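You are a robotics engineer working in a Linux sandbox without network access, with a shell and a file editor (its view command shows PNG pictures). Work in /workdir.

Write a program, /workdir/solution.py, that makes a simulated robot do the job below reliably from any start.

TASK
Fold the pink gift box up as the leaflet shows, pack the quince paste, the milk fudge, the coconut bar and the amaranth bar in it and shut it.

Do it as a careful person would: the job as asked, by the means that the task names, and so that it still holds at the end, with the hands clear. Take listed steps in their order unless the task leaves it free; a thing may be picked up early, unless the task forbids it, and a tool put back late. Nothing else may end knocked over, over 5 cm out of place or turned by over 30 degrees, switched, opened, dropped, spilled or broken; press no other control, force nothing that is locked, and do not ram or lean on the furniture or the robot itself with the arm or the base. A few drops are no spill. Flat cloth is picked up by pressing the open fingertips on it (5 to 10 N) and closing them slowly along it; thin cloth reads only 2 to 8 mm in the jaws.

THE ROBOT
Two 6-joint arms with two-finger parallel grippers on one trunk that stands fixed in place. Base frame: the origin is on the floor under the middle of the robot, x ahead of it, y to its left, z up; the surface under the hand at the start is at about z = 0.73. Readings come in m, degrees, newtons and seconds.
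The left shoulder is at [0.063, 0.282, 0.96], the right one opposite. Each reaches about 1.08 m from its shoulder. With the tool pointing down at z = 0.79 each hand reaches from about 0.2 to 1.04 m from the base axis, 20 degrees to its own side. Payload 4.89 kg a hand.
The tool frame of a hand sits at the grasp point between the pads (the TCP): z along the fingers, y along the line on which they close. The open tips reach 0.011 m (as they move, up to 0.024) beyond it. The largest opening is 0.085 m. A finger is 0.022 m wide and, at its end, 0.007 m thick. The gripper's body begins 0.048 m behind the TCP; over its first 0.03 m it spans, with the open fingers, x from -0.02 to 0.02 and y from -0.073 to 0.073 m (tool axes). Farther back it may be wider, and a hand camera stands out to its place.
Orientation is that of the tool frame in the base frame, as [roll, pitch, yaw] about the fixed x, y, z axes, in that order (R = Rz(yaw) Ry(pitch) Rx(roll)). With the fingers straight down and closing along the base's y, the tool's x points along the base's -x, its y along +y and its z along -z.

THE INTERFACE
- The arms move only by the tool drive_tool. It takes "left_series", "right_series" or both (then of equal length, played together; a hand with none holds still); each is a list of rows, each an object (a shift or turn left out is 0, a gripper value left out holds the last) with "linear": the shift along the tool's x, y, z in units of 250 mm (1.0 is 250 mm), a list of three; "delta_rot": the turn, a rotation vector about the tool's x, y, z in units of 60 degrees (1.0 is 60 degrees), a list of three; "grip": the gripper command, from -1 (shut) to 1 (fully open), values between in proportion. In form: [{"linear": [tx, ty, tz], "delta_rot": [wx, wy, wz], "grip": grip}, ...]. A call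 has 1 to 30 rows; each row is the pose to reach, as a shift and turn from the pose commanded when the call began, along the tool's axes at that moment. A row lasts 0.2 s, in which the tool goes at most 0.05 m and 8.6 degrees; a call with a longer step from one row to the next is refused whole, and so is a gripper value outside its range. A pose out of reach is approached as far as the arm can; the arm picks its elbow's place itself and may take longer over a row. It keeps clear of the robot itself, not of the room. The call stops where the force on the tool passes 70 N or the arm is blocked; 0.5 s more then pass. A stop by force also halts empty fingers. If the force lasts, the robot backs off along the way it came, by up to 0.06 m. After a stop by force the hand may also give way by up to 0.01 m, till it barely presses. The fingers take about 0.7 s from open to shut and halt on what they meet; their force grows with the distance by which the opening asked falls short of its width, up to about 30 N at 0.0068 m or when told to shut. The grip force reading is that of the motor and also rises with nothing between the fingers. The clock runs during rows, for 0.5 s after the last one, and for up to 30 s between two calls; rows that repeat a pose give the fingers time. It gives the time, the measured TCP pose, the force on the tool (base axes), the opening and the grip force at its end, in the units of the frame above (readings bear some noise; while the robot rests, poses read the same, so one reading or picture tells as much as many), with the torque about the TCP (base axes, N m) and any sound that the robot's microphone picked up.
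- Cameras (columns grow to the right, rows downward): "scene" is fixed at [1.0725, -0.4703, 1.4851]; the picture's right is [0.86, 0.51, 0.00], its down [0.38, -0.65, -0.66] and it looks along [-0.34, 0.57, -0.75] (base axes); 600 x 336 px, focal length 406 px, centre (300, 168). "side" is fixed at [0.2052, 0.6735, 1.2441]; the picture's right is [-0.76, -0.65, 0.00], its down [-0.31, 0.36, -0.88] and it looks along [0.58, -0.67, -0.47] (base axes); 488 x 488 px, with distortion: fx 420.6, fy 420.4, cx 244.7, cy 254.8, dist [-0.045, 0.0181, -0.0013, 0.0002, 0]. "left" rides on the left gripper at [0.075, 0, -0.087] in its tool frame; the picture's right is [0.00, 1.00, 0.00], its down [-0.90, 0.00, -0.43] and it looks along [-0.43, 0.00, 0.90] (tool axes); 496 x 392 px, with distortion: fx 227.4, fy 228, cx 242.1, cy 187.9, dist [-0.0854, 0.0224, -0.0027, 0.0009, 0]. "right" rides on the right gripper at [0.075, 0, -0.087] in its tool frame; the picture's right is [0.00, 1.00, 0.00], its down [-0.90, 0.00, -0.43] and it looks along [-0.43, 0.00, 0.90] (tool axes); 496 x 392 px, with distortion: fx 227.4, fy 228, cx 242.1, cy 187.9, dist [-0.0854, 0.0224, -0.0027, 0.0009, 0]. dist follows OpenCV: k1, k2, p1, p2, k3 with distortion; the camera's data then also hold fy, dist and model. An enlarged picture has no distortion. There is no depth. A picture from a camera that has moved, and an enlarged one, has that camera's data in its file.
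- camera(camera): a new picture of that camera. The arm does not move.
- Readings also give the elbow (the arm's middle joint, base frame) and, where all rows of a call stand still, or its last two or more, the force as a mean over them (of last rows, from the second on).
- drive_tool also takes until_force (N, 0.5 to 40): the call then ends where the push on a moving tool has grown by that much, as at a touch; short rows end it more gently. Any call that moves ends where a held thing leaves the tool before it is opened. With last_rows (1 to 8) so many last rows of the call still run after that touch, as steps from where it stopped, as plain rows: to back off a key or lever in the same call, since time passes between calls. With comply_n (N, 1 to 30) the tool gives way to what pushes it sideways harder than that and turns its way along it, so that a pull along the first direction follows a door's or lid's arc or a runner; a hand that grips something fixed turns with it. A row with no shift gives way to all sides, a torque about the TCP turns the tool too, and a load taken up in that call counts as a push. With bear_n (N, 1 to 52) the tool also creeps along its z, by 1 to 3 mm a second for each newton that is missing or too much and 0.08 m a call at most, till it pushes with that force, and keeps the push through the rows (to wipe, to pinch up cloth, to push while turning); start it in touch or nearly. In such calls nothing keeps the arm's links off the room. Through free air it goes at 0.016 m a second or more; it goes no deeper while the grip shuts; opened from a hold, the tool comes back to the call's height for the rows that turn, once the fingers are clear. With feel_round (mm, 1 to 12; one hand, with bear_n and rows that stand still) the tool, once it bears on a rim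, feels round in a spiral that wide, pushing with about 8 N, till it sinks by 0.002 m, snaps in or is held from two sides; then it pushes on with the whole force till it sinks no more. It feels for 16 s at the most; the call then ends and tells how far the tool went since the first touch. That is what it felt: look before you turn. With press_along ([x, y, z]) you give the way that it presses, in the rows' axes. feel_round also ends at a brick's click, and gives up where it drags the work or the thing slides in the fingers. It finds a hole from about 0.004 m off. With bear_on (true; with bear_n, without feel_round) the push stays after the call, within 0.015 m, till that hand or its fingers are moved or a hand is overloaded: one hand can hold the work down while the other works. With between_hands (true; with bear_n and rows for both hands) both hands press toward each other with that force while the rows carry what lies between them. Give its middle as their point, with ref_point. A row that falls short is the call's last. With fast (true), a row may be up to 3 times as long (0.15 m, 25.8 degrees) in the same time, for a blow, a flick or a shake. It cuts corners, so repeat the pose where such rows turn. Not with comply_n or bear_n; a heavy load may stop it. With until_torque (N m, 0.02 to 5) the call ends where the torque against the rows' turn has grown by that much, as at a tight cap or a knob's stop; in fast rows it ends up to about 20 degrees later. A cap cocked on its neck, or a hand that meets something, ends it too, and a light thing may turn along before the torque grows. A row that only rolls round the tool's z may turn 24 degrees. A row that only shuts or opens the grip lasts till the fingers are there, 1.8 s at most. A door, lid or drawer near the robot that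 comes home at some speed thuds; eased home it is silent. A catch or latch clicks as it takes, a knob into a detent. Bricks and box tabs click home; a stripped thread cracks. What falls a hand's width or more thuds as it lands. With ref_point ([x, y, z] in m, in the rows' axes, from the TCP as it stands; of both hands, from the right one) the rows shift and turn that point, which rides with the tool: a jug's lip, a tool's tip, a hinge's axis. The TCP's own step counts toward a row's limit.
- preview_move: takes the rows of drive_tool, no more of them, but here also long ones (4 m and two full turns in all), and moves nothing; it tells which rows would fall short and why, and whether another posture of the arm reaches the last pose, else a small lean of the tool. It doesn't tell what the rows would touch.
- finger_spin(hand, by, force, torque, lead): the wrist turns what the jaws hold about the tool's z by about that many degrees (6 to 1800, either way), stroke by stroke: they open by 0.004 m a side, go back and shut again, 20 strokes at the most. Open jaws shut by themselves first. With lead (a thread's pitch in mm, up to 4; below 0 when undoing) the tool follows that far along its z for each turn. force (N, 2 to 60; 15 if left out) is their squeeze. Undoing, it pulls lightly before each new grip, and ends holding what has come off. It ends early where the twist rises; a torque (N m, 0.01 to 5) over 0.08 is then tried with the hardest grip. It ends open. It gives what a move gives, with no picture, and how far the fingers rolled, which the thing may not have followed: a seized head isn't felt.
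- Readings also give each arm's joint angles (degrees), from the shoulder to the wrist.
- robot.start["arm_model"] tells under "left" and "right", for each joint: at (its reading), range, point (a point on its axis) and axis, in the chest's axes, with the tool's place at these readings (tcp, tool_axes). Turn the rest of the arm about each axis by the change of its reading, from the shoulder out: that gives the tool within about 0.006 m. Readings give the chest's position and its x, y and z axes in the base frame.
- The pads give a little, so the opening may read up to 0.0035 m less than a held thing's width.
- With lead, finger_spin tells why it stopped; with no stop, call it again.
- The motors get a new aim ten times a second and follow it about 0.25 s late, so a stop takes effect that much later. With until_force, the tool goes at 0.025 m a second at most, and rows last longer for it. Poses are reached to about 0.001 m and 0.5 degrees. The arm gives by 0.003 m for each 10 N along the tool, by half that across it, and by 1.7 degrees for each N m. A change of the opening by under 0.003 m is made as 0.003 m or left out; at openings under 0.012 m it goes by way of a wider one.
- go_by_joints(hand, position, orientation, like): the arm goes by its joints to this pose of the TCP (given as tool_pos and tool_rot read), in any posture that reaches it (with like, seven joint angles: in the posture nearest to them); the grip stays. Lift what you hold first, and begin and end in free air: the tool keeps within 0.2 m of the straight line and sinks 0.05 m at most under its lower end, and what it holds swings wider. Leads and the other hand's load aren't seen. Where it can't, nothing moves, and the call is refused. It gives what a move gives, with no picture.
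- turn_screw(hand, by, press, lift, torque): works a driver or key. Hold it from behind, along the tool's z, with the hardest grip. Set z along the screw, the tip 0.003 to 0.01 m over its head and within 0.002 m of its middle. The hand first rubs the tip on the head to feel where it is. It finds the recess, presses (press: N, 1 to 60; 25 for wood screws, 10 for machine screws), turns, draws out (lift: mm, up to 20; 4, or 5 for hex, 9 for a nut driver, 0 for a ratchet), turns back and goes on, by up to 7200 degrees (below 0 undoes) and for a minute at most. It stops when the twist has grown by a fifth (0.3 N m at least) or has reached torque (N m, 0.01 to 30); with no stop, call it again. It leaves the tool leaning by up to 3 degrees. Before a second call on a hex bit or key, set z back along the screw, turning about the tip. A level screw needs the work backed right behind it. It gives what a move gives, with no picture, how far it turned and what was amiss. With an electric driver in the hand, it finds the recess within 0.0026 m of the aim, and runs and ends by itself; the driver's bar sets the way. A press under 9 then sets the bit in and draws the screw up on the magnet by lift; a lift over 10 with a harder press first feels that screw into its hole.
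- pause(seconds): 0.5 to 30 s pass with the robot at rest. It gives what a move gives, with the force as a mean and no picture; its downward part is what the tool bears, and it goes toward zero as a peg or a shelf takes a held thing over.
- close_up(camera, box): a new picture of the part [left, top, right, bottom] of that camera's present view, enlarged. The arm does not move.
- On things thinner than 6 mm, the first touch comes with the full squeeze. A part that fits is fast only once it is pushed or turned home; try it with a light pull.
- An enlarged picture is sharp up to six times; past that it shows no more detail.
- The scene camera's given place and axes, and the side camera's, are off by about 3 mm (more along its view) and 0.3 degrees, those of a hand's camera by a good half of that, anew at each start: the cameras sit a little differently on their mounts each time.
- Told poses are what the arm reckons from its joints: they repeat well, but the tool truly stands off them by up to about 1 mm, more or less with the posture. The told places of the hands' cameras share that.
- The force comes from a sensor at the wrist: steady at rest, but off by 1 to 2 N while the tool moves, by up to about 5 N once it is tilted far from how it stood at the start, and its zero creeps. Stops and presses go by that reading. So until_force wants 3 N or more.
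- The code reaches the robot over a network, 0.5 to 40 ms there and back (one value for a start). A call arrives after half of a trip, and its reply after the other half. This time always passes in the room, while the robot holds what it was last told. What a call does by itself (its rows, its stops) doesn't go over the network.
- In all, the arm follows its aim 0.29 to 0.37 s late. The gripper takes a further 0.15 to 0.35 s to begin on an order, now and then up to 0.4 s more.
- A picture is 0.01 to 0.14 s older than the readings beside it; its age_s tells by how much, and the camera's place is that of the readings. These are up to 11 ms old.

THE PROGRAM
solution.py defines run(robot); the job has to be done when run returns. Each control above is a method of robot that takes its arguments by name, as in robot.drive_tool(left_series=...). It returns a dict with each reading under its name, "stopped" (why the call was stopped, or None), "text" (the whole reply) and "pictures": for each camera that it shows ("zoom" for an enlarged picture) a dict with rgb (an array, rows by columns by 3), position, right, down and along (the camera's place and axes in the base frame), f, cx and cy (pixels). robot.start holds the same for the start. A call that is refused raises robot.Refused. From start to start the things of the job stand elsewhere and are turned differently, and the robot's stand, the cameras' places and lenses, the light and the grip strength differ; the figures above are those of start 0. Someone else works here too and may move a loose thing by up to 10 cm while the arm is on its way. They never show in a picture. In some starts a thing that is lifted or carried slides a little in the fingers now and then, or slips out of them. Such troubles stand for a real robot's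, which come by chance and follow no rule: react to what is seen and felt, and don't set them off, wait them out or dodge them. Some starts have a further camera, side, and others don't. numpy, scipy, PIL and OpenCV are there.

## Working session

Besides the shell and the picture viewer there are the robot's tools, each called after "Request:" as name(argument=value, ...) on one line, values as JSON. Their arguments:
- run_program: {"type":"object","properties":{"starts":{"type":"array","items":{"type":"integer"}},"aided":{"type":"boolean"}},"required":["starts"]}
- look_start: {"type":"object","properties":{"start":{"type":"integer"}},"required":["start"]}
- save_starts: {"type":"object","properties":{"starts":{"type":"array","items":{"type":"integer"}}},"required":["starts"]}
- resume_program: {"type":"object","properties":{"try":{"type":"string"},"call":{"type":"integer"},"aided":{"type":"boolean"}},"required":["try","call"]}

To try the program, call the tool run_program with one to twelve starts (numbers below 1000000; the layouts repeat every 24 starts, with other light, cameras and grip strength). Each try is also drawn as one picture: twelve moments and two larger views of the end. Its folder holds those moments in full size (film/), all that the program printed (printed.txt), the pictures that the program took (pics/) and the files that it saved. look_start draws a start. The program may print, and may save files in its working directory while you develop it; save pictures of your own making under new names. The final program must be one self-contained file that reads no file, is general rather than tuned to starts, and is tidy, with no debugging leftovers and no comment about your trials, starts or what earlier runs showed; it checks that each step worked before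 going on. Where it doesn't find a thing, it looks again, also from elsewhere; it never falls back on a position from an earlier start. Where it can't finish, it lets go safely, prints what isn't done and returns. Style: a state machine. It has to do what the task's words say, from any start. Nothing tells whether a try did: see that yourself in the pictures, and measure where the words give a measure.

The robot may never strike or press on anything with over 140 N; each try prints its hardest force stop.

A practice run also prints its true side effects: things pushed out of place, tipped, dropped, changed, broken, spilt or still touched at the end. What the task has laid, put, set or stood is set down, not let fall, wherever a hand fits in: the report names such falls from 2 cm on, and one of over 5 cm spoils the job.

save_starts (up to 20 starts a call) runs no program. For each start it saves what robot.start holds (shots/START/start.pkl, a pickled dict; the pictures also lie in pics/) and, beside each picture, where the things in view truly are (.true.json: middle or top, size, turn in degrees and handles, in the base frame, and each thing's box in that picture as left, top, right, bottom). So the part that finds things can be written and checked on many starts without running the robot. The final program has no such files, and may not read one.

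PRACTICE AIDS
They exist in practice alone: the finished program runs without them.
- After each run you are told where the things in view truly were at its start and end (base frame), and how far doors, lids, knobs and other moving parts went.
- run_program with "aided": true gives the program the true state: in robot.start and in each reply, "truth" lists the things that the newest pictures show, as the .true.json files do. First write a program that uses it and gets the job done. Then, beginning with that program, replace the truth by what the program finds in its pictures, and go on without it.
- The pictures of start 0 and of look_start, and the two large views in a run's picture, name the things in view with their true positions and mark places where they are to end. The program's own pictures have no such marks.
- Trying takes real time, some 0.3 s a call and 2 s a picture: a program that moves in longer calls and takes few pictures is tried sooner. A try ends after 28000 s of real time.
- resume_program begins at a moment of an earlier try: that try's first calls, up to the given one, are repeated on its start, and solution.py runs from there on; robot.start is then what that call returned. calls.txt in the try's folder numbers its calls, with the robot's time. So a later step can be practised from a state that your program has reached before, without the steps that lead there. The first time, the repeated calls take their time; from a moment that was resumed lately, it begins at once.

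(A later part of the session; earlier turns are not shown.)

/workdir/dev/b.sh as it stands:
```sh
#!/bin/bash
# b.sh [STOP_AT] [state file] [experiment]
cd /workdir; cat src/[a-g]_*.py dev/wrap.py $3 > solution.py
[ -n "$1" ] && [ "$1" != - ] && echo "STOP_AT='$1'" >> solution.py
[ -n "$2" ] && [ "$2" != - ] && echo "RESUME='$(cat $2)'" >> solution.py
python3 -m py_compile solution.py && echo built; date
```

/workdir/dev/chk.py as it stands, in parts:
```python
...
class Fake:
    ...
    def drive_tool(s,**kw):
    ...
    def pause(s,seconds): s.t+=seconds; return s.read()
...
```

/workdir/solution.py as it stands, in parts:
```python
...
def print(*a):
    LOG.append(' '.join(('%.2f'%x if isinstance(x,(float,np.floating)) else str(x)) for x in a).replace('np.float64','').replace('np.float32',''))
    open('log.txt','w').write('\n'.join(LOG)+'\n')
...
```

Request:
run_program(starts=[10,15,18,16,9,20], aided=true)

```text
start 10: the program ran to its end; ended at 451 s after 363 calls; force stops 0; side effects: sweet quince broken; picture: runs/054_start10/film.png
truly, at the start (base frame, m): pink gift box middle [0.688, -0.105, 0.731], turned -84.0 degrees; quince paste middle [0.919, 0.088, 0.739], turned 30.0 degrees; pink gift box inside top [0.692, -0.105, 0.732], turned -84.0 degrees; milk fudge middle [0.74, -0.383, 0.739], turned 2.0 degrees; coconut bar middle [0.881, -0.323, 0.739], turned 100.0 degrees; amaranth bar middle [0.748, 0.147, 0.739], turned -9.0 degrees; pink gift box left inner wall middle [0.671, 0.062, 0.731], turned to 0.0 degrees (shut 90.0, open 0.0); pink gift box left front ear middle [0.6, -0.007, 0.731], turned to -0.0 degrees (shut 90.0, open 0.0); pink gift box left wall top middle [0.674, 0.034, 0.731], turned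 to 0.0 degrees (shut 90.0, open 0.0); pink gift box left outer wall middle [0.677, 0.006, 0.731], turned to -0.0 degrees (shut 90.0, open 0.0); brass wing nut middle [0.79, 0.297, 0.83], turned -90.0 degrees; pink gift box left back ear middle [0.755, 0.009, 0.731], turned to 0.0 degrees (shut 90.0, open 0.0); pink gift box front wall middle [0.61, -0.114, 0.731], turned to 0.0 degrees (shut 90.0, open 0.0); mill bridge middle [0.79, 0.361, 0.819], turned -90.0 degrees; pink gift box right inner wall middle [0.706, -0.273, 0.731], turned to 0.0 degrees (shut 90.0, open 0.0); pink gift box right front ear middle [0.622, -0.219, 0.731], turned to -0.0 degrees (shut 90.0, open 0.0)
truly, at the end (base frame, m): pink gift box middle [0.688, -0.105, 0.731], turned -84.0 degrees; quince paste middle [0.924, 0.086, 0.739], turned 31.0 degrees; pink gift box inside top [0.692, -0.105, 0.732], turned -84.0 degrees; milk fudge middle [0.739, -0.383, 0.739], turned 4.0 degrees; coconut bar middle [0.881, -0.323, 0.739], turned 100.0 degrees; amaranth bar middle [0.749, 0.148, 0.739], turned -9.0 degrees; pink gift box left inner wall middle [0.671, 0.062, 0.731], turned to 0.0 degrees (shut 90.0, open 0.0); brass wing nut middle [0.79, 0.297, 0.83], turned -90.0 degrees; pink gift box right inner wall middle [0.706, -0.273, 0.731], turned to 0.0 degrees (shut 90.0, open 0.0); pink gift box right front ear middle [0.622, -0.219, 0.731], turned to -0.0 degrees (shut 90.0, open 0.0); pink gift box left wall top middle [0.674, 0.034, 0.731], turned to 0.0 degrees (shut 90.0, open 0.0); pink gift box right wall top middle [0.703, -0.245, 0.731], turned to 0.0 degrees (shut 90.0, open 0.0); pink gift box left front ear middle [0.6, -0.007, 0.731], turned to -0.0 degrees (shut 90.0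, open 0.0); pink gift box left outer wall middle [0.677, 0.006, 0.731], turned to -0.0 degrees (shut 90.0, open 0.0); pink gift box right outer wall middle [0.7, -0.217, 0.731], turned to -0.0 degrees (shut 90.0, open 0.0); mill bridge middle [0.79, 0.361, 0.819], turned -90.0 degrees
truly, parts that move: pink gift box left inner wall turns from 90 (shut) to 0 (open) degrees: 0 at the start, 0 to 0 on the way, 0 at the end; pink gift box left front ear turns from 90 (shut) to 0 (open) degrees: -0 at the start, -0 to -0 on the way, -0 at the end; pink gift box left wall top turns from 90 (shut) to 0 (open) degrees: 0 at the start, 0 to 0 on the way, 0 at the end; pink gift box left outer wall turns from 90 (shut) to 0 (open) degrees: -0 at the start, -0 to -0 on the way, -0 at the end; pink gift box left back ear turns from 90 (shut) to 0 (open) degrees: 0 at the start, 0 to 0 on the way, 0 at the end; pink gift box front wall turns from 90 (shut) to 0 (open) degrees: 0 at the start, 0 to 0 on the way, 0 at the end; pink gift box right inner wall turns from 90 (shut) to 0 (open) degrees: 0 at the start, 0 to 0 on the way, 0 at the end; pink gift box right front ear turns from 90 (shut) to 0 (open) degrees: -0 at the start, -0 to -0 on the way, -0 at the end

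start 15: the program ran to its end; ended at 368 s after 296 calls; force stops 0; side effects: sweet quince broken; sweet amaranth broken; sweet fudge broken; picture: runs/054_start15/film.png
truly, at the start (base frame, m): pink gift box middle [0.798, -0.119, 0.731], turned -105.0 degrees; quince paste middle [0.783, 0.16, 0.739], turned 129.0 degrees; pink gift box inside top [0.802, -0.121, 0.732], turned -105.0 degrees; milk fudge middle [0.823, -0.366, 0.739], turned 136.0 degrees; coconut bar middle [0.961, -0.307, 0.74], turned -51.0 degrees; amaranth bar middle [0.955, 0.03, 0.739], turned 84.0 degrees; pink gift box right inner wall middle [0.753, -0.282, 0.731], turned to 0.0 degrees (shut 90.0, open 0.0); pink gift box right wall top middle [0.761, -0.255, 0.731], turned to 0.0 degrees (shut 90.0, open 0.0); pink gift box right outer wall middle [0.768, -0.227, 0.731], turned to 0.0 degrees (shut 90.0, open 0.0); pink gift box right front ear middle [0.695, -0.202, 0.731], turned to -0.0 degrees (shut 90.0, open 0.0); pink gift box right back ear middle [0.845, -0.243, 0.731], turned to 0.0 degrees (shut 90.0, open 0.0); brass wing nut middle [0.84, 0.297, 0.83], turned -90.0 degrees; mill bridge middle [0.84, 0.361, 0.819], turned -90.0 degrees; pink gift box right lid wing middle [0.926, -0.255, 0.731], turned to -0.0 degrees (shut 90.0, open 0.0); pink gift box front wall middle [0.722, -0.099, 0.731], turned to -0.0 degrees (shut 90.0, open 0.0); brass wing nut middle [0.84, 0.425, 0.83], turned -90.0 degrees
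truly, at the end (base frame, m): pink gift box middle [0.798, -0.119, 0.731], turned -105.0 degrees; quince paste middle [0.783, 0.16, 0.739], turned 130.0 degrees; pink gift box inside top [0.802, -0.121, 0.732], turned -105.0 degrees; milk fudge middle [0.824, -0.364, 0.739], turned 135.0 degrees; coconut bar middle [0.961, -0.307, 0.74], turned -51.0 degrees; amaranth bar middle [0.962, 0.029, 0.739], turned 85.0 degrees; pink gift box right inner wall middle [0.753, -0.282, 0.731], turned to 0.0 degrees (shut 90.0, open 0.0); brass wing nut middle [0.84, 0.297, 0.83], turned -90.0 degrees; pink gift box right wall top middle [0.761, -0.255, 0.731], turned to 0.0 degrees (shut 90.0, open 0.0); pink gift box right front ear middle [0.695, -0.202, 0.731], turned to -0.0 degrees (shut 90.0, open 0.0); pink gift box right outer wall middle [0.768, -0.227, 0.731], turned to 0.0 degrees (shut 90.0, open 0.0); mill bridge middle [0.84, 0.361, 0.819], turned -90.0 degrees; pink gift box left front ear middle [0.751, 0.004, 0.731], turned to -0.0 degrees (shut 90.0, open 0.0); pink gift box right back ear middle [0.845, -0.243, 0.731], turned to 0.0 degrees (shut 90.0, open 0.0); brass wing nut middle [0.84, 0.425, 0.83], turned -90.0 degrees; pink gift box left inner wall middle [0.842, 0.043, 0.731], turned to 0.0 degrees (shut 90.0, open 0.0)
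truly, parts that move: pink gift box right inner wall turns from 90 (shut) to 0 (open) degrees: 0 at the start, 0 to 0 on the way, 0 at the end; pink gift box right wall top turns from 90 (shut) to 0 (open) degrees: 0 at the start, 0 to 0 on the way, 0 at the end; pink gift box right outer wall turns from 90 (shut) to 0 (open) degrees: 0 at the start, 0 to 0 on the way, 0 at the end; pink gift box right front ear turns from 90 (shut) to 0 (open) degrees: -0 at the start, -0 to -0 on the way, -0 at the end; pink gift box right back ear turns from 90 (shut) to 0 (open) degrees: 0 at the start, 0 to 0 on the way, 0 at the end; pink gift box right lid wing turns from 90 (shut) to 0 (open) degrees: -0 at the start, -0 to -0 on the way, -0 at the end; pink gift box front wall turns from 90 (shut) to 0 (open) degrees: -0 at the start, -0 to -0 on the way, -0 at the end; pink gift box left front ear turns from 90 (shut) to 0 (open) degrees: -0 at the start, -0 to -0 on the way, -0 at the end

start 18: the program ran to its end; ended at 180 s after 147 calls; force stops 0; side effects: sweet quince broken; sweet amaranth broken; sweet fudge broken; picture: runs/054_start18/film.png
truly, at the start (base frame, m): pink gift box middle [0.732, -0.067, 0.731], turned -70.0 degrees; quince paste middle [0.734, 0.242, 0.739], turned 145.0 degrees; pink gift box inside top [0.736, -0.065, 0.732], turned -70.0 degrees; milk fudge middle [0.777, -0.282, 0.74], turned -82.0 degrees; coconut bar middle [0.928, -0.288, 0.739], turned 93.0 degrees; amaranth bar middle [0.947, 0.146, 0.739], turned 27.0 degrees; brass wing nut middle [0.79, 0.397, 0.83], turned -90.0 degrees; pink gift box left inner wall middle [0.674, 0.091, 0.731], turned to 0.0 degrees (shut 90.0, open 0.0); pink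 gift box right front ear middle [0.696, -0.194, 0.731], turned to -0.0 degrees (shut 90.0, open 0.0); pink gift box left wall top middle [0.684, 0.065, 0.731], turned to 0.0 degrees (shut 90.0, open 0.0); pink gift box left outer wall middle [0.693, 0.038, 0.731], turned to -0.0 degrees (shut 90.0, open 0.0); pink gift box left back ear middle [0.768, 0.06, 0.731], turned to 0.0 degrees (shut 90.0, open 0.0); pink gift box front wall middle [0.658, -0.094, 0.731], turned to 0.0 degrees (shut 90.0, open 0.0); pink gift box left front ear middle [0.622, 0.006, 0.731], turned to -0.0 degrees (shut 90.0, open 0.0); mill bridge middle [0.79, 0.461, 0.819], turned -90.0 degrees; pink gift box left lid wing middle [0.849, 0.079, 0.731], turned to 0.0 degrees (shut 90.0, open 0.0)
truly, at the end (base frame, m): pink gift box middle [0.732, -0.067, 0.731], turned -70.0 degrees; quince paste middle [0.737, 0.239, 0.739], turned 144.0 degrees; pink gift box inside top [0.736, -0.065, 0.732], turned -70.0 degrees; milk fudge middle [0.777, -0.28, 0.74], turned -81.0 degrees; coconut bar middle [0.928, -0.288, 0.739], turned 93.0 degrees; amaranth bar middle [0.946, 0.145, 0.739], turned 27.0 degrees; pink gift box right front ear middle [0.696, -0.194, 0.731], turned to -0.0 degrees (shut 90.0, open 0.0); brass wing nut middle [0.79, 0.397, 0.83], turned -90.0 degrees; pink gift box left inner wall middle [0.674, 0.091, 0.731], turned to -0.0 degrees (shut 90.0, open 0.0); pink gift box right inner wall middle [0.791, -0.225, 0.731], turned to -0.0 degrees (shut 90.0, open 0.0); pink gift box right wall top middle [0.781, -0.198, 0.731], turned to -0.0 degrees (shut 90.0, open 0.0); pink gift box left wall top middle [0.684, 0.065, 0.731], turned to -0.0 degrees (shut 90.0, open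 0.0); pink gift box front wall middle [0.658, -0.094, 0.731], turned to 0.0 degrees (shut 90.0, open 0.0); pink gift box right outer wall middle [0.771, -0.172, 0.731], turned to 0.0 degrees (shut 90.0, open 0.0); mill bridge middle [0.79, 0.461, 0.819], turned -90.0 degrees; pink gift box left outer wall middle [0.693, 0.038, 0.731], turned to -0.0 degrees (shut 90.0, open 0.0)
truly, parts that move: pink gift box left inner wall turns from 90 (shut) to 0 (open) degrees: 0 at the start, 0 to 0 on the way, -0 at the end; pink gift box right front ear turns from 90 (shut) to 0 (open) degrees: -0 at the start, -0 to -0 on the way, -0 at the end; pink gift box left wall top turns from 90 (shut) to 0 (open) degrees: 0 at the start, 0 to 0 on the way, -0 at the end; pink gift box left outer wall turns from 90 (shut) to 0 (open) degrees: -0 at the start, -0 to -0 on the way, -0 at the end; pink gift box left back ear turns from 90 (shut) to 0 (open) degrees: 0 at the start, 0 to 0 on the way, -0 at the end; pink gift box front wall turns from 90 (shut) to 0 (open) degrees: 0 at the start, 0 to 0 on the way, 0 at the end; pink gift box left front ear turns from 90 (shut) to 0 (open) degrees: -0 at the start, -0 to -0 on the way, -0 at the end; pink gift box left lid wing turns from 90 (shut) to 0 (open) degrees: 0 at the start, 0 to 0 on the way, 0 at the end

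start 16: the program ran to its end; ended at 462 s after 372 calls; force stops 0; side effects: none; picture: runs/054_start16/film.png
truly, at the start (base frame, m): pink gift box middle [0.741, 0.153, 0.731], turned -109.0 degrees; quince paste middle [0.693, 0.345, 0.739], turned -51.0 degrees; pink gift box inside top [0.745, 0.152, 0.732], turned -109.0 degrees; milk fudge middle [0.895, -0.101, 0.739], turned -19.0 degrees; coconut bar middle [0.794, -0.161, 0.739], turned -106.0 degrees; amaranth bar middle [0.949, 0.277, 0.739], turned 85.0 degrees; brass wing nut middle [0.84, 0.497, 0.83], turned -90.0 degrees; pink gift box left front ear middle [0.702, 0.28, 0.731], turned to -0.0 degrees (shut 90.0, open 0.0); pink gift box left inner wall middle [0.796, 0.313, 0.731], turned to 0.0 degrees (shut 90.0, open 0.0); pink gift box left wall top middle [0.787, 0.286, 0.731], turned to 0.0 degrees (shut 90.0, open 0.0); pink gift box left outer wall middle [0.778, 0.259, 0.731], turned to -0.0 degrees (shut 90.0, open 0.0); mill bridge middle [0.84, 0.561, 0.819], turned -90.0 degrees; pink gift box right inner wall middle [0.687, -0.006, 0.731], turned to 0.0 degrees (shut 90.0, open 0.0); pink gift box front wall middle [0.667, 0.179, 0.731], turned to 0.0 degrees (shut 90.0, open 0.0); pink gift box right wall top middle [0.696, 0.021, 0.731], turned to 0.0 degrees (shut 90.0, open 0.0); pink gift box right outer wall middle [0.705, 0.048, 0.731], turned to -0.0 degrees (shut 90.0, open 0.0)
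truly, at the end (base frame, m): pink gift box middle [0.741, 0.153, 0.731], turned -109.0 degrees; quince paste middle [0.693, 0.344, 0.739], turned -51.0 degrees; pink gift box inside top [0.745, 0.152, 0.732], turned -109.0 degrees; milk fudge middle [0.895, -0.102, 0.739], turned -17.0 degrees; coconut bar middle [0.794, -0.161, 0.739], turned -106.0 degrees; amaranth bar middle [0.95, 0.275, 0.739], turned 84.0 degrees; pink gift box left front ear middle [0.702, 0.28, 0.731], turned to -0.0 degrees (shut 90.0, open 0.0); pink gift box left inner wall middle [0.796, 0.313, 0.731], turned to 0.0 degrees (shut 90.0, open 0.0); brass wing nut middle [0.84, 0.497, 0.83], turned -90.0 degrees; pink gift box left wall top middle [0.787, 0.286, 0.731], turned to 0.0 degrees (shut 90.0, open 0.0); pink gift box left outer wall middle [0.778, 0.259, 0.731], turned to -0.0 degrees (shut 90.0, open 0.0); pink gift box front wall middle [0.667, 0.179, 0.731], turned to 0.0 degrees (shut 90.0, open 0.0); pink gift box right inner wall middle [0.687, -0.006, 0.731], turned to 0.0 degrees (shut 90.0, open 0.0); mill bridge middle [0.84, 0.561, 0.819], turned -90.0 degrees; pink gift box right wall top middle [0.696, 0.021, 0.731], turned to 0.0 degrees (shut 90.0, open 0.0); pink gift box left back ear middle [0.85, 0.229, 0.731], turned to 0.0 degrees (shut 90.0, open 0.0)
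truly, parts that move: pink gift box left front ear turns from 90 (shut) to 0 (open) degrees: -0 at the start, -0 to -0 on the way, -0 at the end; pink gift box left inner wall turns from 90 (shut) to 0 (open) degrees: 0 at the start, 0 to 0 on the way, 0 at the end; pink gift box left wall top turns from 90 (shut) to 0 (open) degrees: 0 at the start, 0 to 0 on the way, 0 at the end; pink gift box left outer wall turns from 90 (shut) to 0 (open) degrees: -0 at the start, -0 to -0 on the way, -0 at the end; pink gift box right inner wall turns from 90 (shut) to 0 (open) degrees: 0 at the start, 0 to 0 on the way, 0 at the end; pink gift box front wall turns from 90 (shut) to 0 (open) degrees: 0 at the start, 0 to 0 on the way, 0 at the end; pink gift box right wall top turns from 90 (shut) to 0 (open) degrees: 0 at the start, 0 to 0 on the way, 0 at the end; pink gift box right outer wall turns from 90 (shut) to 0 (open) degrees: -0 at the start, -0 to -0 on the way, -0 at the end

start 9: the program ran to its end; ended at 258 s after 216 calls; force stops 0; side effects: none; picture: runs/054_start9/film.png
truly, at the start (base frame, m): pink gift box middle [0.826, -0.011, 0.731], turned 96.0 degrees; quince paste middle [0.624, 0.314, 0.739], turned 10.0 degrees; pink gift box inside top [0.822, -0.012, 0.732], turned 96.0 degrees; milk fudge middle [0.802, -0.267, 0.739], turned 130.0 degrees; coconut bar middle [0.626, -0.275, 0.739], turned -68.0 degrees; amaranth bar middle [0.679, 0.181, 0.739], turned -30.0 degrees; brass wing nut middle [0.74, 0.397, 0.83], turned -90.0 degrees; pink gift box left lid wing middle [0.678, -0.125, 0.731], turned to 0.0 degrees (shut 90.0, open 0.0); pink gift box tuck flap middle [0.595, -0.037, 0.731], turned to -0.0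 degrees (shut 90.0, open 0.0); mill bridge middle [0.74, 0.461, 0.819], turned -90.0 degrees; pink gift box lid middle [0.669, -0.029, 0.731], turned to -0.0 degrees (shut 90.0, open 0.0); brass wing nut middle [0.74, 0.525, 0.83], turned -90.0 degrees; pink gift box left back ear middle [0.76, -0.126, 0.731], turned to 0.0 degrees (shut 90.0, open 0.0); new grinding disc middle [0.82, 0.321, 0.742], turned -90.0 degrees; pink gift box back wall middle [0.747, -0.02, 0.731], turned to -0.0 degrees (shut 90.0, open 0.0); pink gift box right lid wing middle [0.657, 0.067, 0.731], turned to 0.0 degrees (shut 90.0, open 0.0)
truly, at the end (base frame, m): pink gift box middle [0.826, -0.011, 0.731], turned 96.0 degrees; quince paste middle [0.625, 0.311, 0.739], turned 15.0 degrees; pink gift box inside top [0.822, -0.012, 0.732], turned 96.0 degrees; milk fudge middle [0.801, -0.267, 0.739], turned 130.0 degrees; coconut bar middle [0.626, -0.275, 0.739], turned -68.0 degrees; amaranth bar middle [0.681, 0.18, 0.739], turned -29.0 degrees; brass wing nut middle [0.74, 0.397, 0.83], turned -90.0 degrees; mill bridge middle [0.74, 0.461, 0.819], turned -90.0 degrees; pink gift box left lid wing middle [0.678, -0.125, 0.731], turned to 0.0 degrees (shut 90.0, open 0.0); pink gift box right lid wing middle [0.657, 0.067, 0.731], turned to 0.0 degrees (shut 90.0, open 0.0); pink gift box tuck flap middle [0.595, -0.037, 0.731], turned to -0.0 degrees (shut 90.0, open 0.0); brass wing nut middle [0.74, 0.525, 0.83], turned -90.0 degrees; pink gift box left back ear middle [0.76, -0.126, 0.731], turned to 0.0 degrees (shut 90.0, open 0.0); new grinding disc middle [0.82, 0.321, 0.742], turned -90.0 degrees; pink gift box right back ear middle [0.737, 0.086, 0.731], turned to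 0.0 degrees (shut 90.0, open 0.0); pink gift box lid middle [0.669, -0.029, 0.731], turned to -0.0 degrees (shut 90.0, open 0.0)
truly, parts that move: pink gift box left lid wing turns from 90 (shut) to 0 (open) degrees: 0 at the start, 0 to 0 on the way, 0 at the end; pink gift box tuck flap turns from 90 (shut) to 0 (open) degrees: -0 at the start, -0 to -0 on the way, -0 at the end; pink gift box lid turns from 90 (shut) to 0 (open) degrees: -0 at the start, -0 to -0 on the way, -0 at the end; pink gift box left back ear turns from 90 (shut) to 0 (open) degrees: 0 at the start, 0 to 0 on the way, 0 at the end; pink gift box back wall turns from 90 (shut) to 0 (open) degrees: -0 at the start, -0 to -0 on the way, -0 at the end; pink gift box right lid wing turns from 90 (shut) to 0 (open) degrees: 0 at the start, 0 to 0 on the way, 0 at the end; pink gift box right back ear turns from 90 (shut) to 0 (open) degrees: 0 at the start, 0 to 0 on the way, 0 at the end; pink gift box right outer wall turns from 90 (shut) to 0 (open) degrees: -0 at the start, -0 to -0 on the way, -0 at the end

start 20: the program ran to its end; ended at 261 s after 212 calls; force stops 0; side effects: sweet quince broken; sweet fudge broken; picture: runs/054_start20/film.png
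truly, at the start (base frame, m): pink gift box middle [0.687, -0.026, 0.731], turned -67.0 degrees; quince paste middle [0.69, 0.252, 0.739], turned -162.0 degrees; pink gift box inside top [0.691, -0.024, 0.732], turned -67.0 degrees; milk fudge middle [0.715, -0.289, 0.739], turned 136.0 degrees; coconut bar middle [0.803, -0.253, 0.739], turned 172.0 degrees; amaranth bar middle [0.84, 0.209, 0.739], turned -30.0 degrees; brass wing nut middle [0.79, 0.397, 0.83], turned -90.0 degrees; pink gift box left inner wall middle [0.621, 0.129, 0.731], turned to 0.0 degrees (shut 90.0, open 0.0); pink gift box left wall top middle [0.632, 0.103, 0.731], turned to 0.0 degrees (shut 90.0, open 0.0); mill bridge middle [0.79, 0.461, 0.819], turned -90.0 degrees; pink gift box right front ear middle [0.657, -0.155, 0.731], turned to -0.0 degrees (shut 90.0, open 0.0); pink gift box left back ear middle [0.717, 0.103, 0.731], turned to 0.0 degrees (shut 90.0, open 0.0); pink gift box left outer wall middle [0.643, 0.077, 0.731], turned to -0.0 degrees (shut 90.0, open 0.0); pink gift box left lid wing middle [0.796, 0.126, 0.731], turned to 0.0 degrees (shut 90.0, open 0.0); pink gift box right inner wall middle [0.753, -0.181, 0.731], turned to 0.0 degrees (shut 90.0, open 0.0); pink gift box right wall top middle [0.742, -0.155, 0.731], turned to 0.0 degrees (shut 90.0, open 0.0)
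truly, at the end (base frame, m): pink gift box middle [0.687, -0.026, 0.731], turned -67.0 degrees; quince paste middle [0.691, 0.25, 0.739], turned -162.0 degrees; pink gift box inside top [0.691, -0.024, 0.732], turned -67.0 degrees; milk fudge middle [0.715, -0.29, 0.739], turned 135.0 degrees; coconut bar middle [0.803, -0.253, 0.739], turned 172.0 degrees; amaranth bar middle [0.84, 0.206, 0.739], turned -30.0 degrees; pink gift box right front ear middle [0.657, -0.155, 0.731], turned to -0.0 degrees (shut 90.0, open 0.0); brass wing nut middle [0.79, 0.397, 0.83], turned -90.0 degrees; pink gift box left inner wall middle [0.621, 0.129, 0.731], turned to 0.0 degrees (shut 90.0, open 0.0); pink gift box left wall top middle [0.632, 0.103, 0.731], turned to 0.0 degrees (shut 90.0, open 0.0); pink gift box right inner wall middle [0.753, -0.181, 0.731], turned to 0.0 degrees (shut 90.0, open 0.0); pink gift box right wall top middle [0.742, -0.155, 0.731], turned to 0.0 degrees (shut 90.0, open 0.0); pink gift box right outer wall middle [0.731, -0.129, 0.731], turned to -0.0 degrees (shut 90.0, open 0.0); mill bridge middle [0.79, 0.461, 0.819], turned -90.0 degrees; pink gift box left outer wall middle [0.643, 0.077, 0.731], turned to -0.0 degrees (shut 90.0, open 0.0); pink gift box left back ear middle [0.717, 0.103, 0.731], turned to 0.0 degrees (shut 90.0, open 0.0)
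truly, parts that move: pink gift box left inner wall turns from 90 (shut) to 0 (open) degrees: 0 at the start, 0 to 0 on the way, 0 at the end; pink gift box left wall top turns from 90 (shut) to 0 (open) degrees: 0 at the start, 0 to 0 on the way, 0 at the end; pink gift box right front ear turns from 90 (shut) to 0 (open) degrees: -0 at the start, -0 to -0 on the way, -0 at the end; pink gift box left back ear turns from 90 (shut) to 0 (open) degrees: 0 at the start, 0 to 0 on the way, 0 at the end; pink gift box left outer wall turns from 90 (shut) to 0 (open) degrees: -0 at the start, -0 to -0 on the way, -0 at the end; pink gift box left lid wing turns from 90 (shut) to 0 (open) degrees: 0 at the start, 0 to 0 on the way, 0 at the end; pink gift box right inner wall turns from 90 (shut) to 0 (open) degrees: 0 at the start, 0 to 0 on the way, 0 at the end; pink gift box right wall top turns from 90 (shut) to 0 (open) degrees: 0 at the start, 0 to 0 on the way, 0 at the end
```

```bash
cd /workdir; for s in 10 15 18 16 9 20; do echo == $s; cut -c1-330 runs/054_start$s/log.txt | grep -v '^   !' | grep -v '^[#[]' ; done
```

```text
== 10
mil 58 6 | +5: 4.3 4.2 3.2 3.8 3.6 4.0 3.6 4.0 3.1 3.4 2.9 4.2 3.6 | +20: 2.5 3.9 3.2 3.8 3.5 4.0 3.1 4.0 3.3 3.6 3.9 2.6 3.8
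ama 58 6 | +5: 4.7 5.5 4.6 4.8 5.7 4.1 4.7 4.8 4.4 5.0 4.3 4.9 5.2 | +20: 5.0 3.6 4.7 4.7 4.4 5.1 4.6 5.0 4.6 4.8 4.3 4.4 5.0
qui 58 18 | +5: 1.9 2.6 1.9 2.9 2.3 2.1 | +20: 3.2 2.7 3.4 2.5 3.1 3.3
qui 34 18 | +5: 2.5 2.0 2.2 2.4 2.4 2.1 | +20: 1.4 1.9 0.0(14.7)
== 15
mil 58 6 | +5: 3.5 3.8 4.7 3.5 3.2 4.4 4.3 3.7 3.8 3.6 3.9 4.5 3.3 | +20: 3.1 4.6 3.9 4.3 4.4 0.1*
ama 58 30 | +5: 5.7 4.9* 3.1* 3.5 3.6 4.1 3.9 3.5 4.2 3.5 4.0 3.6 4.3 | +20: 4.0 4.0 4.7 4.3 3.7 5.0 4.8 2.0*(16.0) 0.9 0.9 0.1
qui 58 6 | +5: 3.7 3.1 1.1* 2.1 2.4 1.2* | +20: 3.0 1.2* 2.5 2.2 1.5 1.7*
qui 34 6 | +5: 3.9 0.0*
== 18
mil 58 6 | +5: 5.7 0.4*
ama 58 18 | +5: 5.1 0.0*
qui 58 6 | +5: 2.5 3.0 1.7* 0.8*
qui 34 6 | +5: 1.9 2.5 2.4 1.8 2.4 1.8 | +20: 1.7 2.7 1.7 2.9 0.5*
== 16
mil 58 6 | +5: 4.2 4.3 4.2 4.6 3.6 4.9 3.4 4.3 3.3 3.8 4.1 4.0 4.2 | +20: 3.6 5.0 3.5 4.4 3.9 4.1 3.9 4.7 3.3 4.2 3.6 2.9 4.6
ama 58 6 | +5: 4.7 4.9 4.1 4.9 6.2 4.9 3.9 4.3 5.0 3.5 4.4 5.1 4.7 | +20: 4.7 4.5 4.9 4.1 4.8 5.6 3.3 4.7 4.8 4.1 5.8 5.0 3.6
qui 58 6 | +5: 2.7 2.3 3.1 2.4 3.1 2.6 | +20: 3.7 3.1 2.9 2.8 2.7 2.6
qui 34 6 | +5: 1.6 1.5 2.3 2.0* 2.5 2.1 | +20: 1.7* 1.9 2.6 2.4* 2.2 1.7*
== 9
mil 58 6 | +20: 3.8 5.0 4.0 0.1(21.2)
ama 58 6 | +20: 5.4 4.9 6.0 5.5 5.7 4.7 5.6 6.5 4.8 5.7 2.1(22.0) 2.8 2.0 | +5: 2.8 2.4 2.7 2.3 2.5 2.3 2.6 2.1 2.6 2.8 3.4 2.0 2.7
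qui 58 6 | +20: 3.2 3.3 3.2 2.5(18.1) 0.0(12.5)
qui 34 6 | +20: 1.2(9.3) 0.5(15.5)
== 20
mil 58 6 | +20: 3.9 3.8 5.1 0.0*
ama 58 6 | +20: 5.8 1.8*(4.8) 4.9 3.1 3.5 3.0 2.9 3.4 3.8 3.4 3.0 4.1 22.8* | +5: 2.3 1.2 2.3 2.0* 1.2 0.5
qui 58 6 | +20: 2.5 2.9 1.3* 0.8*
qui 34 6 | +20: 1.6 1.7 1.5 1.5 2.1 2.8 | +5: 2.2 1.4 0.0*
```

```bash
cd /workdir && cat > dev/x55.py <<'E'
def experiment(job,spy):
    r=spy.r; h='right'
    p=r.preview_move(right_series=[{'linear':[0,0,0.001]}]); print(list(p.keys())[:30], p['text'][:300])
    def ask(w,lin=0.0):
        return r.drive_tool(**{h+'_series':[{'grip':float(2*w/85-1),'linear':[lin,0,0]}]})
    def poll():
        q=r.preview_move(right_series=[{'linear':[0,0,0.001]}])
        return q if h+'_gripper_width' in q else r.close_up(camera=h,box=[0,0,30,30])
    def show(q,t0): return f"{q['time']-t0:.2f}:{q[h+'_gripper_width']*1000:.1f}/{q[h+'_grip_force']}"
    for k in range(4):
        t0=ask(85)['time']; t0=r.pause(seconds=0.5)['time']; q=ask(20,0.004*(-1)**k); o=[show(q,t0)]
        for i in range(10): _time.sleep(0.05); o.append(show(poll(),t0))
        print(*o)
    for lin in (0,0.004):
        o=[]
        for k in range(30):
            ask(63); t0=r.pause(seconds=0.5)['time']; q=ask(54,lin*(-1)**k); q2=r.pause(seconds=0.5); o.append(show(q,t0)+f">{q2[h+'_gripper_width']*1000:.1f}")
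        print(lin,*o)
E
dev/b.sh - - dev/x55.py; sed -n '/^def close_on_sweet/,/^def carry/p' runs/049_start10/solution.py
```

```text
built
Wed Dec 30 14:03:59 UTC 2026
def close_on_sweet(arms, grip, name):
    """Takes the sweet gently; tells whether it is between the pads."""
    arms.fly({grip.hand: [grip.open_at(0)]}, stride=16)
    arms.move({grip.hand: [grip.at(0, grip.span + 5)] * 3})
    arms.grip(grip.hand, grip.span * (1 - SQUASH[name]))
    arms.wait(0.5)
    return arms.squeeze(grip.hand) > FIRM


def carry(arms, hand, way, **options):
```

Request:
run_program(starts=[9,18], aided=true)

```text
start 9: the program ran to its end; ended at 4 s after 8 calls; force stops 0; side effects: none; picture: runs/055_start9/film.png
truly, at the start (base frame, m): pink gift box middle [0.826, -0.011, 0.731], turned 96.0 degrees; quince paste middle [0.624, 0.314, 0.739], turned 10.0 degrees; pink gift box inside top [0.822, -0.012, 0.732], turned 96.0 degrees; milk fudge middle [0.802, -0.267, 0.739], turned 130.0 degrees; coconut bar middle [0.626, -0.275, 0.739], turned -68.0 degrees; amaranth bar middle [0.679, 0.181, 0.739], turned -30.0 degrees; brass wing nut middle [0.74, 0.397, 0.83], turned -90.0 degrees; pink gift box left lid wing middle [0.678, -0.125, 0.731], turned to 0.0 degrees (shut 90.0, open 0.0); pink gift box tuck flap middle [0.595, -0.037, 0.731], turned to -0.0 degrees (shut 90.0, open 0.0); mill bridge middle [0.74, 0.461, 0.819], turned -90.0 degrees; pink gift box lid middle [0.669, -0.029, 0.731], turned to -0.0 degrees (shut 90.0, open 0.0); brass wing nut middle [0.74, 0.525, 0.83], turned -90.0 degrees; pink gift box left back ear middle [0.76, -0.126, 0.731], turned to 0.0 degrees (shut 90.0, open 0.0); new grinding disc middle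 [0.82, 0.321, 0.742], turned -90.0 degrees; pink gift box back wall middle [0.747, -0.02, 0.731], turned to -0.0 degrees (shut 90.0, open 0.0); pink gift box right lid wing middle [0.657, 0.067, 0.731], turned to 0.0 degrees (shut 90.0, open 0.0)
truly, at the end (base frame, m): pink gift box middle [0.826, -0.011, 0.731], turned 96.0 degrees; quince paste middle [0.624, 0.314, 0.739], turned 10.0 degrees; pink gift box inside top [0.822, -0.012, 0.732], turned 96.0 degrees; milk fudge middle [0.802, -0.267, 0.739], turned 130.0 degrees; coconut bar middle [0.626, -0.275, 0.739], turned -68.0 degrees; amaranth bar middle [0.679, 0.181, 0.739], turned -30.0 degrees; brass wing nut middle [0.74, 0.397, 0.83], turned -90.0 degrees; pink gift box left lid wing middle [0.678, -0.125, 0.731], turned to 0.0 degrees (shut 90.0, open 0.0); pink gift box tuck flap middle [0.595, -0.037, 0.731], turned to -0.0 degrees (shut 90.0, open 0.0); mill bridge middle [0.74, 0.461, 0.819], turned -90.0 degrees; pink gift box lid middle [0.669, -0.029, 0.731], turned to -0.0 degrees (shut 90.0, open 0.0); brass wing nut middle [0.74, 0.525, 0.83], turned -90.0 degrees; pink gift box left back ear middle [0.76, -0.126, 0.731], turned to 0.0 degrees (shut 90.0, open 0.0); new grinding disc middle [0.82, 0.321, 0.742], turned -90.0 degrees; pink gift box back wall middle [0.747, -0.02, 0.731], turned to -0.0 degrees (shut 90.0, open 0.0); pink gift box right lid wing middle [0.657, 0.067, 0.731], turned to 0.0 degrees (shut 90.0, open 0.0)
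truly, parts that move: pink gift box left lid wing turns from 90 (shut) to 0 (open) degrees: 0 at the start, 0 to 0 on the way, 0 at the end; pink gift box tuck flap turns from 90 (shut) to 0 (open) degrees: -0 at the start, -0 to -0 on the way, -0 at the end; pink gift box lid turns from 90 (shut) to 0 (open) degrees: -0 at the start, -0 to -0 on the way, -0 at the end; pink gift box left back ear turns from 90 (shut) to 0 (open) degrees: 0 at the start, 0 to 0 on the way, 0 at the end; pink gift box back wall turns from 90 (shut) to 0 (open) degrees: -0 at the start, -0 to -0 on the way, -0 at the end; pink gift box right lid wing turns from 90 (shut) to 0 (open) degrees: 0 at the start, 0 to 0 on the way, 0 at the end

start 18: the program ran to its end; ended at 4 s after 8 calls; force stops 0; side effects: none; picture: runs/055_start18/film.png
truly, at the start (base frame, m): pink gift box middle [0.732, -0.067, 0.731], turned -70.0 degrees; quince paste middle [0.734, 0.242, 0.739], turned 145.0 degrees; pink gift box inside top [0.736, -0.065, 0.732], turned -70.0 degrees; milk fudge middle [0.777, -0.282, 0.74], turned -82.0 degrees; coconut bar middle [0.928, -0.288, 0.739], turned 93.0 degrees; amaranth bar middle [0.947, 0.146, 0.739], turned 27.0 degrees; brass wing nut middle [0.79, 0.397, 0.83], turned -90.0 degrees; pink gift box left inner wall middle [0.674, 0.091, 0.731], turned to 0.0 degrees (shut 90.0, open 0.0); pink gift box right front ear middle [0.696, -0.194, 0.731], turned to -0.0 degrees (shut 90.0, open 0.0); pink gift box left wall top middle [0.684, 0.065, 0.731], turned to 0.0 degrees (shut 90.0, open 0.0); pink gift box left outer wall middle [0.693, 0.038, 0.731], turned to -0.0 degrees (shut 90.0, open 0.0); pink gift box left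 back ear middle [0.768, 0.06, 0.731], turned to 0.0 degrees (shut 90.0, open 0.0); pink gift box front wall middle [0.658, -0.094, 0.731], turned to 0.0 degrees (shut 90.0, open 0.0); pink gift box left front ear middle [0.622, 0.006, 0.731], turned to -0.0 degrees (shut 90.0, open 0.0); mill bridge middle [0.79, 0.461, 0.819], turned -90.0 degrees; pink gift box left lid wing middle [0.849, 0.079, 0.731], turned to 0.0 degrees (shut 90.0, open 0.0)
truly, at the end (base frame, m): pink gift box middle [0.732, -0.067, 0.731], turned -70.0 degrees; quince paste middle [0.734, 0.242, 0.739], turned 145.0 degrees; pink gift box inside top [0.736, -0.065, 0.732], turned -70.0 degrees; milk fudge middle [0.777, -0.282, 0.74], turned -82.0 degrees; coconut bar middle [0.928, -0.288, 0.739], turned 93.0 degrees; amaranth bar middle [0.947, 0.146, 0.739], turned 27.0 degrees; brass wing nut middle [0.79, 0.397, 0.83], turned -90.0 degrees; pink gift box left inner wall middle [0.674, 0.091, 0.731], turned to 0.0 degrees (shut 90.0, open 0.0); pink gift box right front ear middle [0.696, -0.194, 0.731], turned to -0.0 degrees (shut 90.0, open 0.0); pink gift box left wall top middle [0.684, 0.065, 0.731], turned to 0.0 degrees (shut 90.0, open 0.0); pink gift box left outer wall middle [0.693, 0.038, 0.731], turned to -0.0 degrees (shut 90.0, open 0.0); pink gift box left back ear middle [0.768, 0.06, 0.731], turned to 0.0 degrees (shut 90.0, open 0.0); pink gift box front wall middle [0.658, -0.094, 0.731], turned to 0.0 degrees (shut 90.0, open 0.0); pink gift box left front ear middle [0.622, 0.006, 0.731], turned to -0.0 degrees (shut 90.0, open 0.0); mill bridge middle [0.79, 0.461, 0.819], turned -90.0 degrees; pink gift box left lid wing middle [0.849, 0.079, 0.731], turned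 to 0.0 degrees (shut 90.0, open 0.0)
truly, parts that move: pink gift box left inner wall turns from 90 (shut) to 0 (open) degrees: 0 at the start, 0 to 0 on the way, 0 at the end; pink gift box right front ear turns from 90 (shut) to 0 (open) degrees: -0 at the start, -0 to -0 on the way, -0 at the end; pink gift box left wall top turns from 90 (shut) to 0 (open) degrees: 0 at the start, 0 to 0 on the way, 0 at the end; pink gift box left outer wall turns from 90 (shut) to 0 (open) degrees: -0 at the start, -0 to -0 on the way, -0 at the end; pink gift box left back ear turns from 90 (shut) to 0 (open) degrees: 0 at the start, 0 to 0 on the way, 0 at the end; pink gift box front wall turns from 90 (shut) to 0 (open) degrees: 0 at the start, 0 to 0 on the way, 0 at the end; pink gift box left front ear turns from 90 (shut) to 0 (open) degrees: -0 at the start, -0 to -0 on the way, -0 at the end; pink gift box left lid wing turns from 90 (shut) to 0 (open) degrees: 0 at the start, 0 to 0 on the way, 0 at the end
```

```bash
cd /workdir; cat runs/055_start*/log.txt
```

```text
['stopped', 'text', 'every row is in reach', 'truth', 'pictures'] every row is in reach
Traceback (most recent call last):
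  File "solution.py", line 1741, in run
    try: experiment(job,spy) if 'experiment' in globals() else job.work(state)
         ~~~~~~~~~~^^^^^^^^^
  File "solution.py", line 1756, in experiment
    for i in range(10): _time.sleep(0.05); o.append(show(poll(),t0))
                                                    ~~~~^^^^^^^^^^^
  File "solution.py", line 1753, in show
    def show(q,t0): return f"{q['time']-t0:.2f}:{q[h+'_gripper_width']*1000:.1f}/{q[h+'_grip_force']}"
                              ~^^^^^^^^
KeyError: 'time'

[0s #2] end
['stopped', 'text', 'every row is in reach', 'truth', 'pictures'] every row is in reach
Traceback (most recent call last):
  File "solution.py", line 1741, in run
    try: experiment(job,spy) if 'experiment' in globals() else job.work(state)
         ~~~~~~~~~~^^^^^^^^^
  File "solution.py", line 1756, in experiment
    for i in range(10): _time.sleep(0.05); o.append(show(poll(),t0))
                                                    ~~~~^^^^^^^^^^^
  File "solution.py", line 1753, in show
    def show(q,t0): return f"{q['time']-t0:.2f}:{q[h+'_gripper_width']*1000:.1f}/{q[h+'_grip_force']}"
                              ~^^^^^^^^
KeyError: 'time'

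[0s #2] end
```

```bash
cd /workdir && cat > dev/x55.py <<'E'
def experiment(job,spy):
    r=spy.r; h='right'
    p=r.camera(camera=h); print(list(p.keys())[:30], p['text'][:200])
    def ask(w,lin=0.0):
        return r.drive_tool(**{h+'_series':[{'grip':float(2*w/85-1),'linear':[lin,0,0]}]})
    def show(q,t0): return f"{q['time']-t0:.2f}:{q[h+'_gripper_width']*1000:.1f}/{q[h+'_grip_force']}"
    if 'time' in p:
      for k in range(4):
        t0=ask(85)['time']; t0=r.pause(seconds=0.5)['time']; q=ask(20,0.004*(-1)**k); o=[show(q,t0)]
        for i in range(8): _time.sleep(0.05); o.append(show(r.camera(camera=h),t0))
        print(*o)
    for lin in (0,0.004):
        o=[]
        for k in range(30):
            ask(63); t0=r.pause(seconds=0.5)['time']; q=ask(54,lin*(-1)**k); q2=r.pause(seconds=0.5); o.append(show(q,t0)+f">{q2[h+'_gripper_width']*1000:.1f}")
        print(lin,*o)
E
dev/b.sh - - dev/x55.py
```

```text
built
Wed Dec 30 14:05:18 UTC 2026
```

Request:
run_program(starts=[9,18], aided=true)

```text
start 9: the program ran to its end; ended at 271 s after 243 calls; force stops 0; side effects: none; picture: runs/056_start9/film.png
truly, at the start (base frame, m): pink gift box middle [0.826, -0.011, 0.731], turned 96.0 degrees; quince paste middle [0.624, 0.314, 0.739], turned 10.0 degrees; pink gift box inside top [0.822, -0.012, 0.732], turned 96.0 degrees; milk fudge middle [0.802, -0.267, 0.739], turned 130.0 degrees; coconut bar middle [0.626, -0.275, 0.739], turned -68.0 degrees; amaranth bar middle [0.679, 0.181, 0.739], turned -30.0 degrees; brass wing nut middle [0.74, 0.397, 0.83], turned -90.0 degrees; pink gift box left lid wing middle [0.678, -0.125, 0.731], turned to 0.0 degrees (shut 90.0, open 0.0); pink gift box tuck flap middle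 [0.595, -0.037, 0.731], turned to -0.0 degrees (shut 90.0, open 0.0); mill bridge middle [0.74, 0.461, 0.819], turned -90.0 degrees; pink gift box lid middle [0.669, -0.029, 0.731], turned to -0.0 degrees (shut 90.0, open 0.0); brass wing nut middle [0.74, 0.525, 0.83], turned -90.0 degrees; pink gift box left back ear middle [0.76, -0.126, 0.731], turned to 0.0 degrees (shut 90.0, open 0.0); new grinding disc middle [0.82, 0.321, 0.742], turned -90.0 degrees; pink gift box back wall middle [0.747, -0.02, 0.731], turned to -0.0 degrees (shut 90.0, open 0.0); pink gift box right lid wing middle [0.657, 0.067, 0.731], turned to 0.0 degrees (shut 90.0, open 0.0)
truly, at the end (base frame, m): pink gift box middle [0.826, -0.011, 0.731], turned 96.0 degrees; quince paste middle [0.624, 0.314, 0.739], turned 10.0 degrees; pink gift box inside top [0.822, -0.012, 0.732], turned 96.0 degrees; milk fudge middle [0.802, -0.267, 0.739], turned 130.0 degrees; coconut bar middle [0.626, -0.275, 0.739], turned -68.0 degrees; amaranth bar middle [0.679, 0.181, 0.739], turned -30.0 degrees; brass wing nut middle [0.74, 0.397, 0.83], turned -90.0 degrees; pink gift box left lid wing middle [0.678, -0.125, 0.731], turned to 0.0 degrees (shut 90.0, open 0.0); pink gift box tuck flap middle [0.595, -0.037, 0.731], turned to -0.0 degrees (shut 90.0, open 0.0); mill bridge middle [0.74, 0.461, 0.819], turned -90.0 degrees; pink gift box lid middle [0.669, -0.029, 0.731], turned to -0.0 degrees (shut 90.0, open 0.0); brass wing nut middle [0.74, 0.525, 0.83], turned -90.0 degrees; pink gift box left back ear middle [0.76, -0.126, 0.731], turned to 0.0 degrees (shut 90.0, open 0.0); new grinding disc middle [0.82, 0.321, 0.742], turned -90.0 degrees; pink gift box back wall middle [0.747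, -0.02, 0.731], turned to -0.0 degrees (shut 90.0, open 0.0); pink gift box right lid wing middle [0.657, 0.067, 0.731], turned to 0.0 degrees (shut 90.0, open 0.0)
truly, parts that move: pink gift box left lid wing turns from 90 (shut) to 0 (open) degrees: 0 at the start, 0 to 0 on the way, 0 at the end; pink gift box tuck flap turns from 90 (shut) to 0 (open) degrees: -0 at the start, -0 to -0 on the way, -0 at the end; pink gift box lid turns from 90 (shut) to 0 (open) degrees: -0 at the start, -0 to -0 on the way, -0 at the end; pink gift box left back ear turns from 90 (shut) to 0 (open) degrees: 0 at the start, 0 to 0 on the way, 0 at the end; pink gift box back wall turns from 90 (shut) to 0 (open) degrees: -0 at the start, -0 to -0 on the way, -0 at the end; pink gift box right lid wing turns from 90 (shut) to 0 (open) degrees: 0 at the start, 0 to 0 on the way, 0 at the end

start 18: the program ran to its end; ended at 282 s after 243 calls; force stops 0; side effects: none; picture: runs/056_start18/film.png
truly, at the start (base frame, m): pink gift box middle [0.732, -0.067, 0.731], turned -70.0 degrees; quince paste middle [0.734, 0.242, 0.739], turned 145.0 degrees; pink gift box inside top [0.736, -0.065, 0.732], turned -70.0 degrees; milk fudge middle [0.777, -0.282, 0.74], turned -82.0 degrees; coconut bar middle [0.928, -0.288, 0.739], turned 93.0 degrees; amaranth bar middle [0.947, 0.146, 0.739], turned 27.0 degrees; brass wing nut middle [0.79, 0.397, 0.83], turned -90.0 degrees; pink gift box left inner wall middle [0.674, 0.091, 0.731], turned to 0.0 degrees (shut 90.0, open 0.0); pink gift box right front ear middle [0.696, -0.194, 0.731], turned to -0.0 degrees (shut 90.0, open 0.0); pink gift box left wall top middle [0.684, 0.065, 0.731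], turned to 0.0 degrees (shut 90.0, open 0.0); pink gift box left outer wall middle [0.693, 0.038, 0.731], turned to -0.0 degrees (shut 90.0, open 0.0); pink gift box left back ear middle [0.768, 0.06, 0.731], turned to 0.0 degrees (shut 90.0, open 0.0); pink gift box front wall middle [0.658, -0.094, 0.731], turned to 0.0 degrees (shut 90.0, open 0.0); pink gift box left front ear middle [0.622, 0.006, 0.731], turned to -0.0 degrees (shut 90.0, open 0.0); mill bridge middle [0.79, 0.461, 0.819], turned -90.0 degrees; pink gift box left lid wing middle [0.849, 0.079, 0.731], turned to 0.0 degrees (shut 90.0, open 0.0)
truly, at the end (base frame, m): pink gift box middle [0.732, -0.067, 0.731], turned -70.0 degrees; quince paste middle [0.734, 0.242, 0.739], turned 145.0 degrees; pink gift box inside top [0.736, -0.065, 0.732], turned -70.0 degrees; milk fudge middle [0.777, -0.282, 0.74], turned -82.0 degrees; coconut bar middle [0.928, -0.288, 0.739], turned 93.0 degrees; amaranth bar middle [0.947, 0.146, 0.739], turned 27.0 degrees; brass wing nut middle [0.79, 0.397, 0.83], turned -90.0 degrees; pink gift box left inner wall middle [0.674, 0.091, 0.731], turned to 0.0 degrees (shut 90.0, open 0.0); pink gift box right front ear middle [0.696, -0.194, 0.731], turned to -0.0 degrees (shut 90.0, open 0.0); pink gift box left wall top middle [0.684, 0.065, 0.731], turned to 0.0 degrees (shut 90.0, open 0.0); pink gift box left outer wall middle [0.693, 0.038, 0.731], turned to -0.0 degrees (shut 90.0, open 0.0); pink gift box left back ear middle [0.768, 0.06, 0.731], turned to 0.0 degrees (shut 90.0, open 0.0); pink gift box front wall middle [0.658, -0.094, 0.731], turned to 0.0 degrees (shut 90.0, open 0.0); pink gift box left front ear middle [0.622, 0.006, 0.731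], turned to -0.0 degrees (shut 90.0, open 0.0); mill bridge middle [0.79, 0.461, 0.819], turned -90.0 degrees; pink gift box left lid wing middle [0.849, 0.079, 0.731], turned to 0.0 degrees (shut 90.0, open 0.0)
truly, parts that move: pink gift box left inner wall turns from 90 (shut) to 0 (open) degrees: 0 at the start, 0 to 0 on the way, 0 at the end; pink gift box right front ear turns from 90 (shut) to 0 (open) degrees: -0 at the start, -0 to -0 on the way, -0 at the end; pink gift box left wall top turns from 90 (shut) to 0 (open) degrees: 0 at the start, 0 to 0 on the way, 0 at the end; pink gift box left outer wall turns from 90 (shut) to 0 (open) degrees: -0 at the start, -0 to -0 on the way, -0 at the end; pink gift box left back ear turns from 90 (shut) to 0 (open) degrees: 0 at the start, 0 to 0 on the way, 0 at the end; pink gift box front wall turns from 90 (shut) to 0 (open) degrees: 0 at the start, 0 to 0 on the way, 0 at the end; pink gift box left front ear turns from 90 (shut) to 0 (open) degrees: -0 at the start, -0 to -0 on the way, -0 at the end; pink gift box left lid wing turns from 90 (shut) to 0 (open) degrees: 0 at the start, 0 to 0 on the way, 0 at the end
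```

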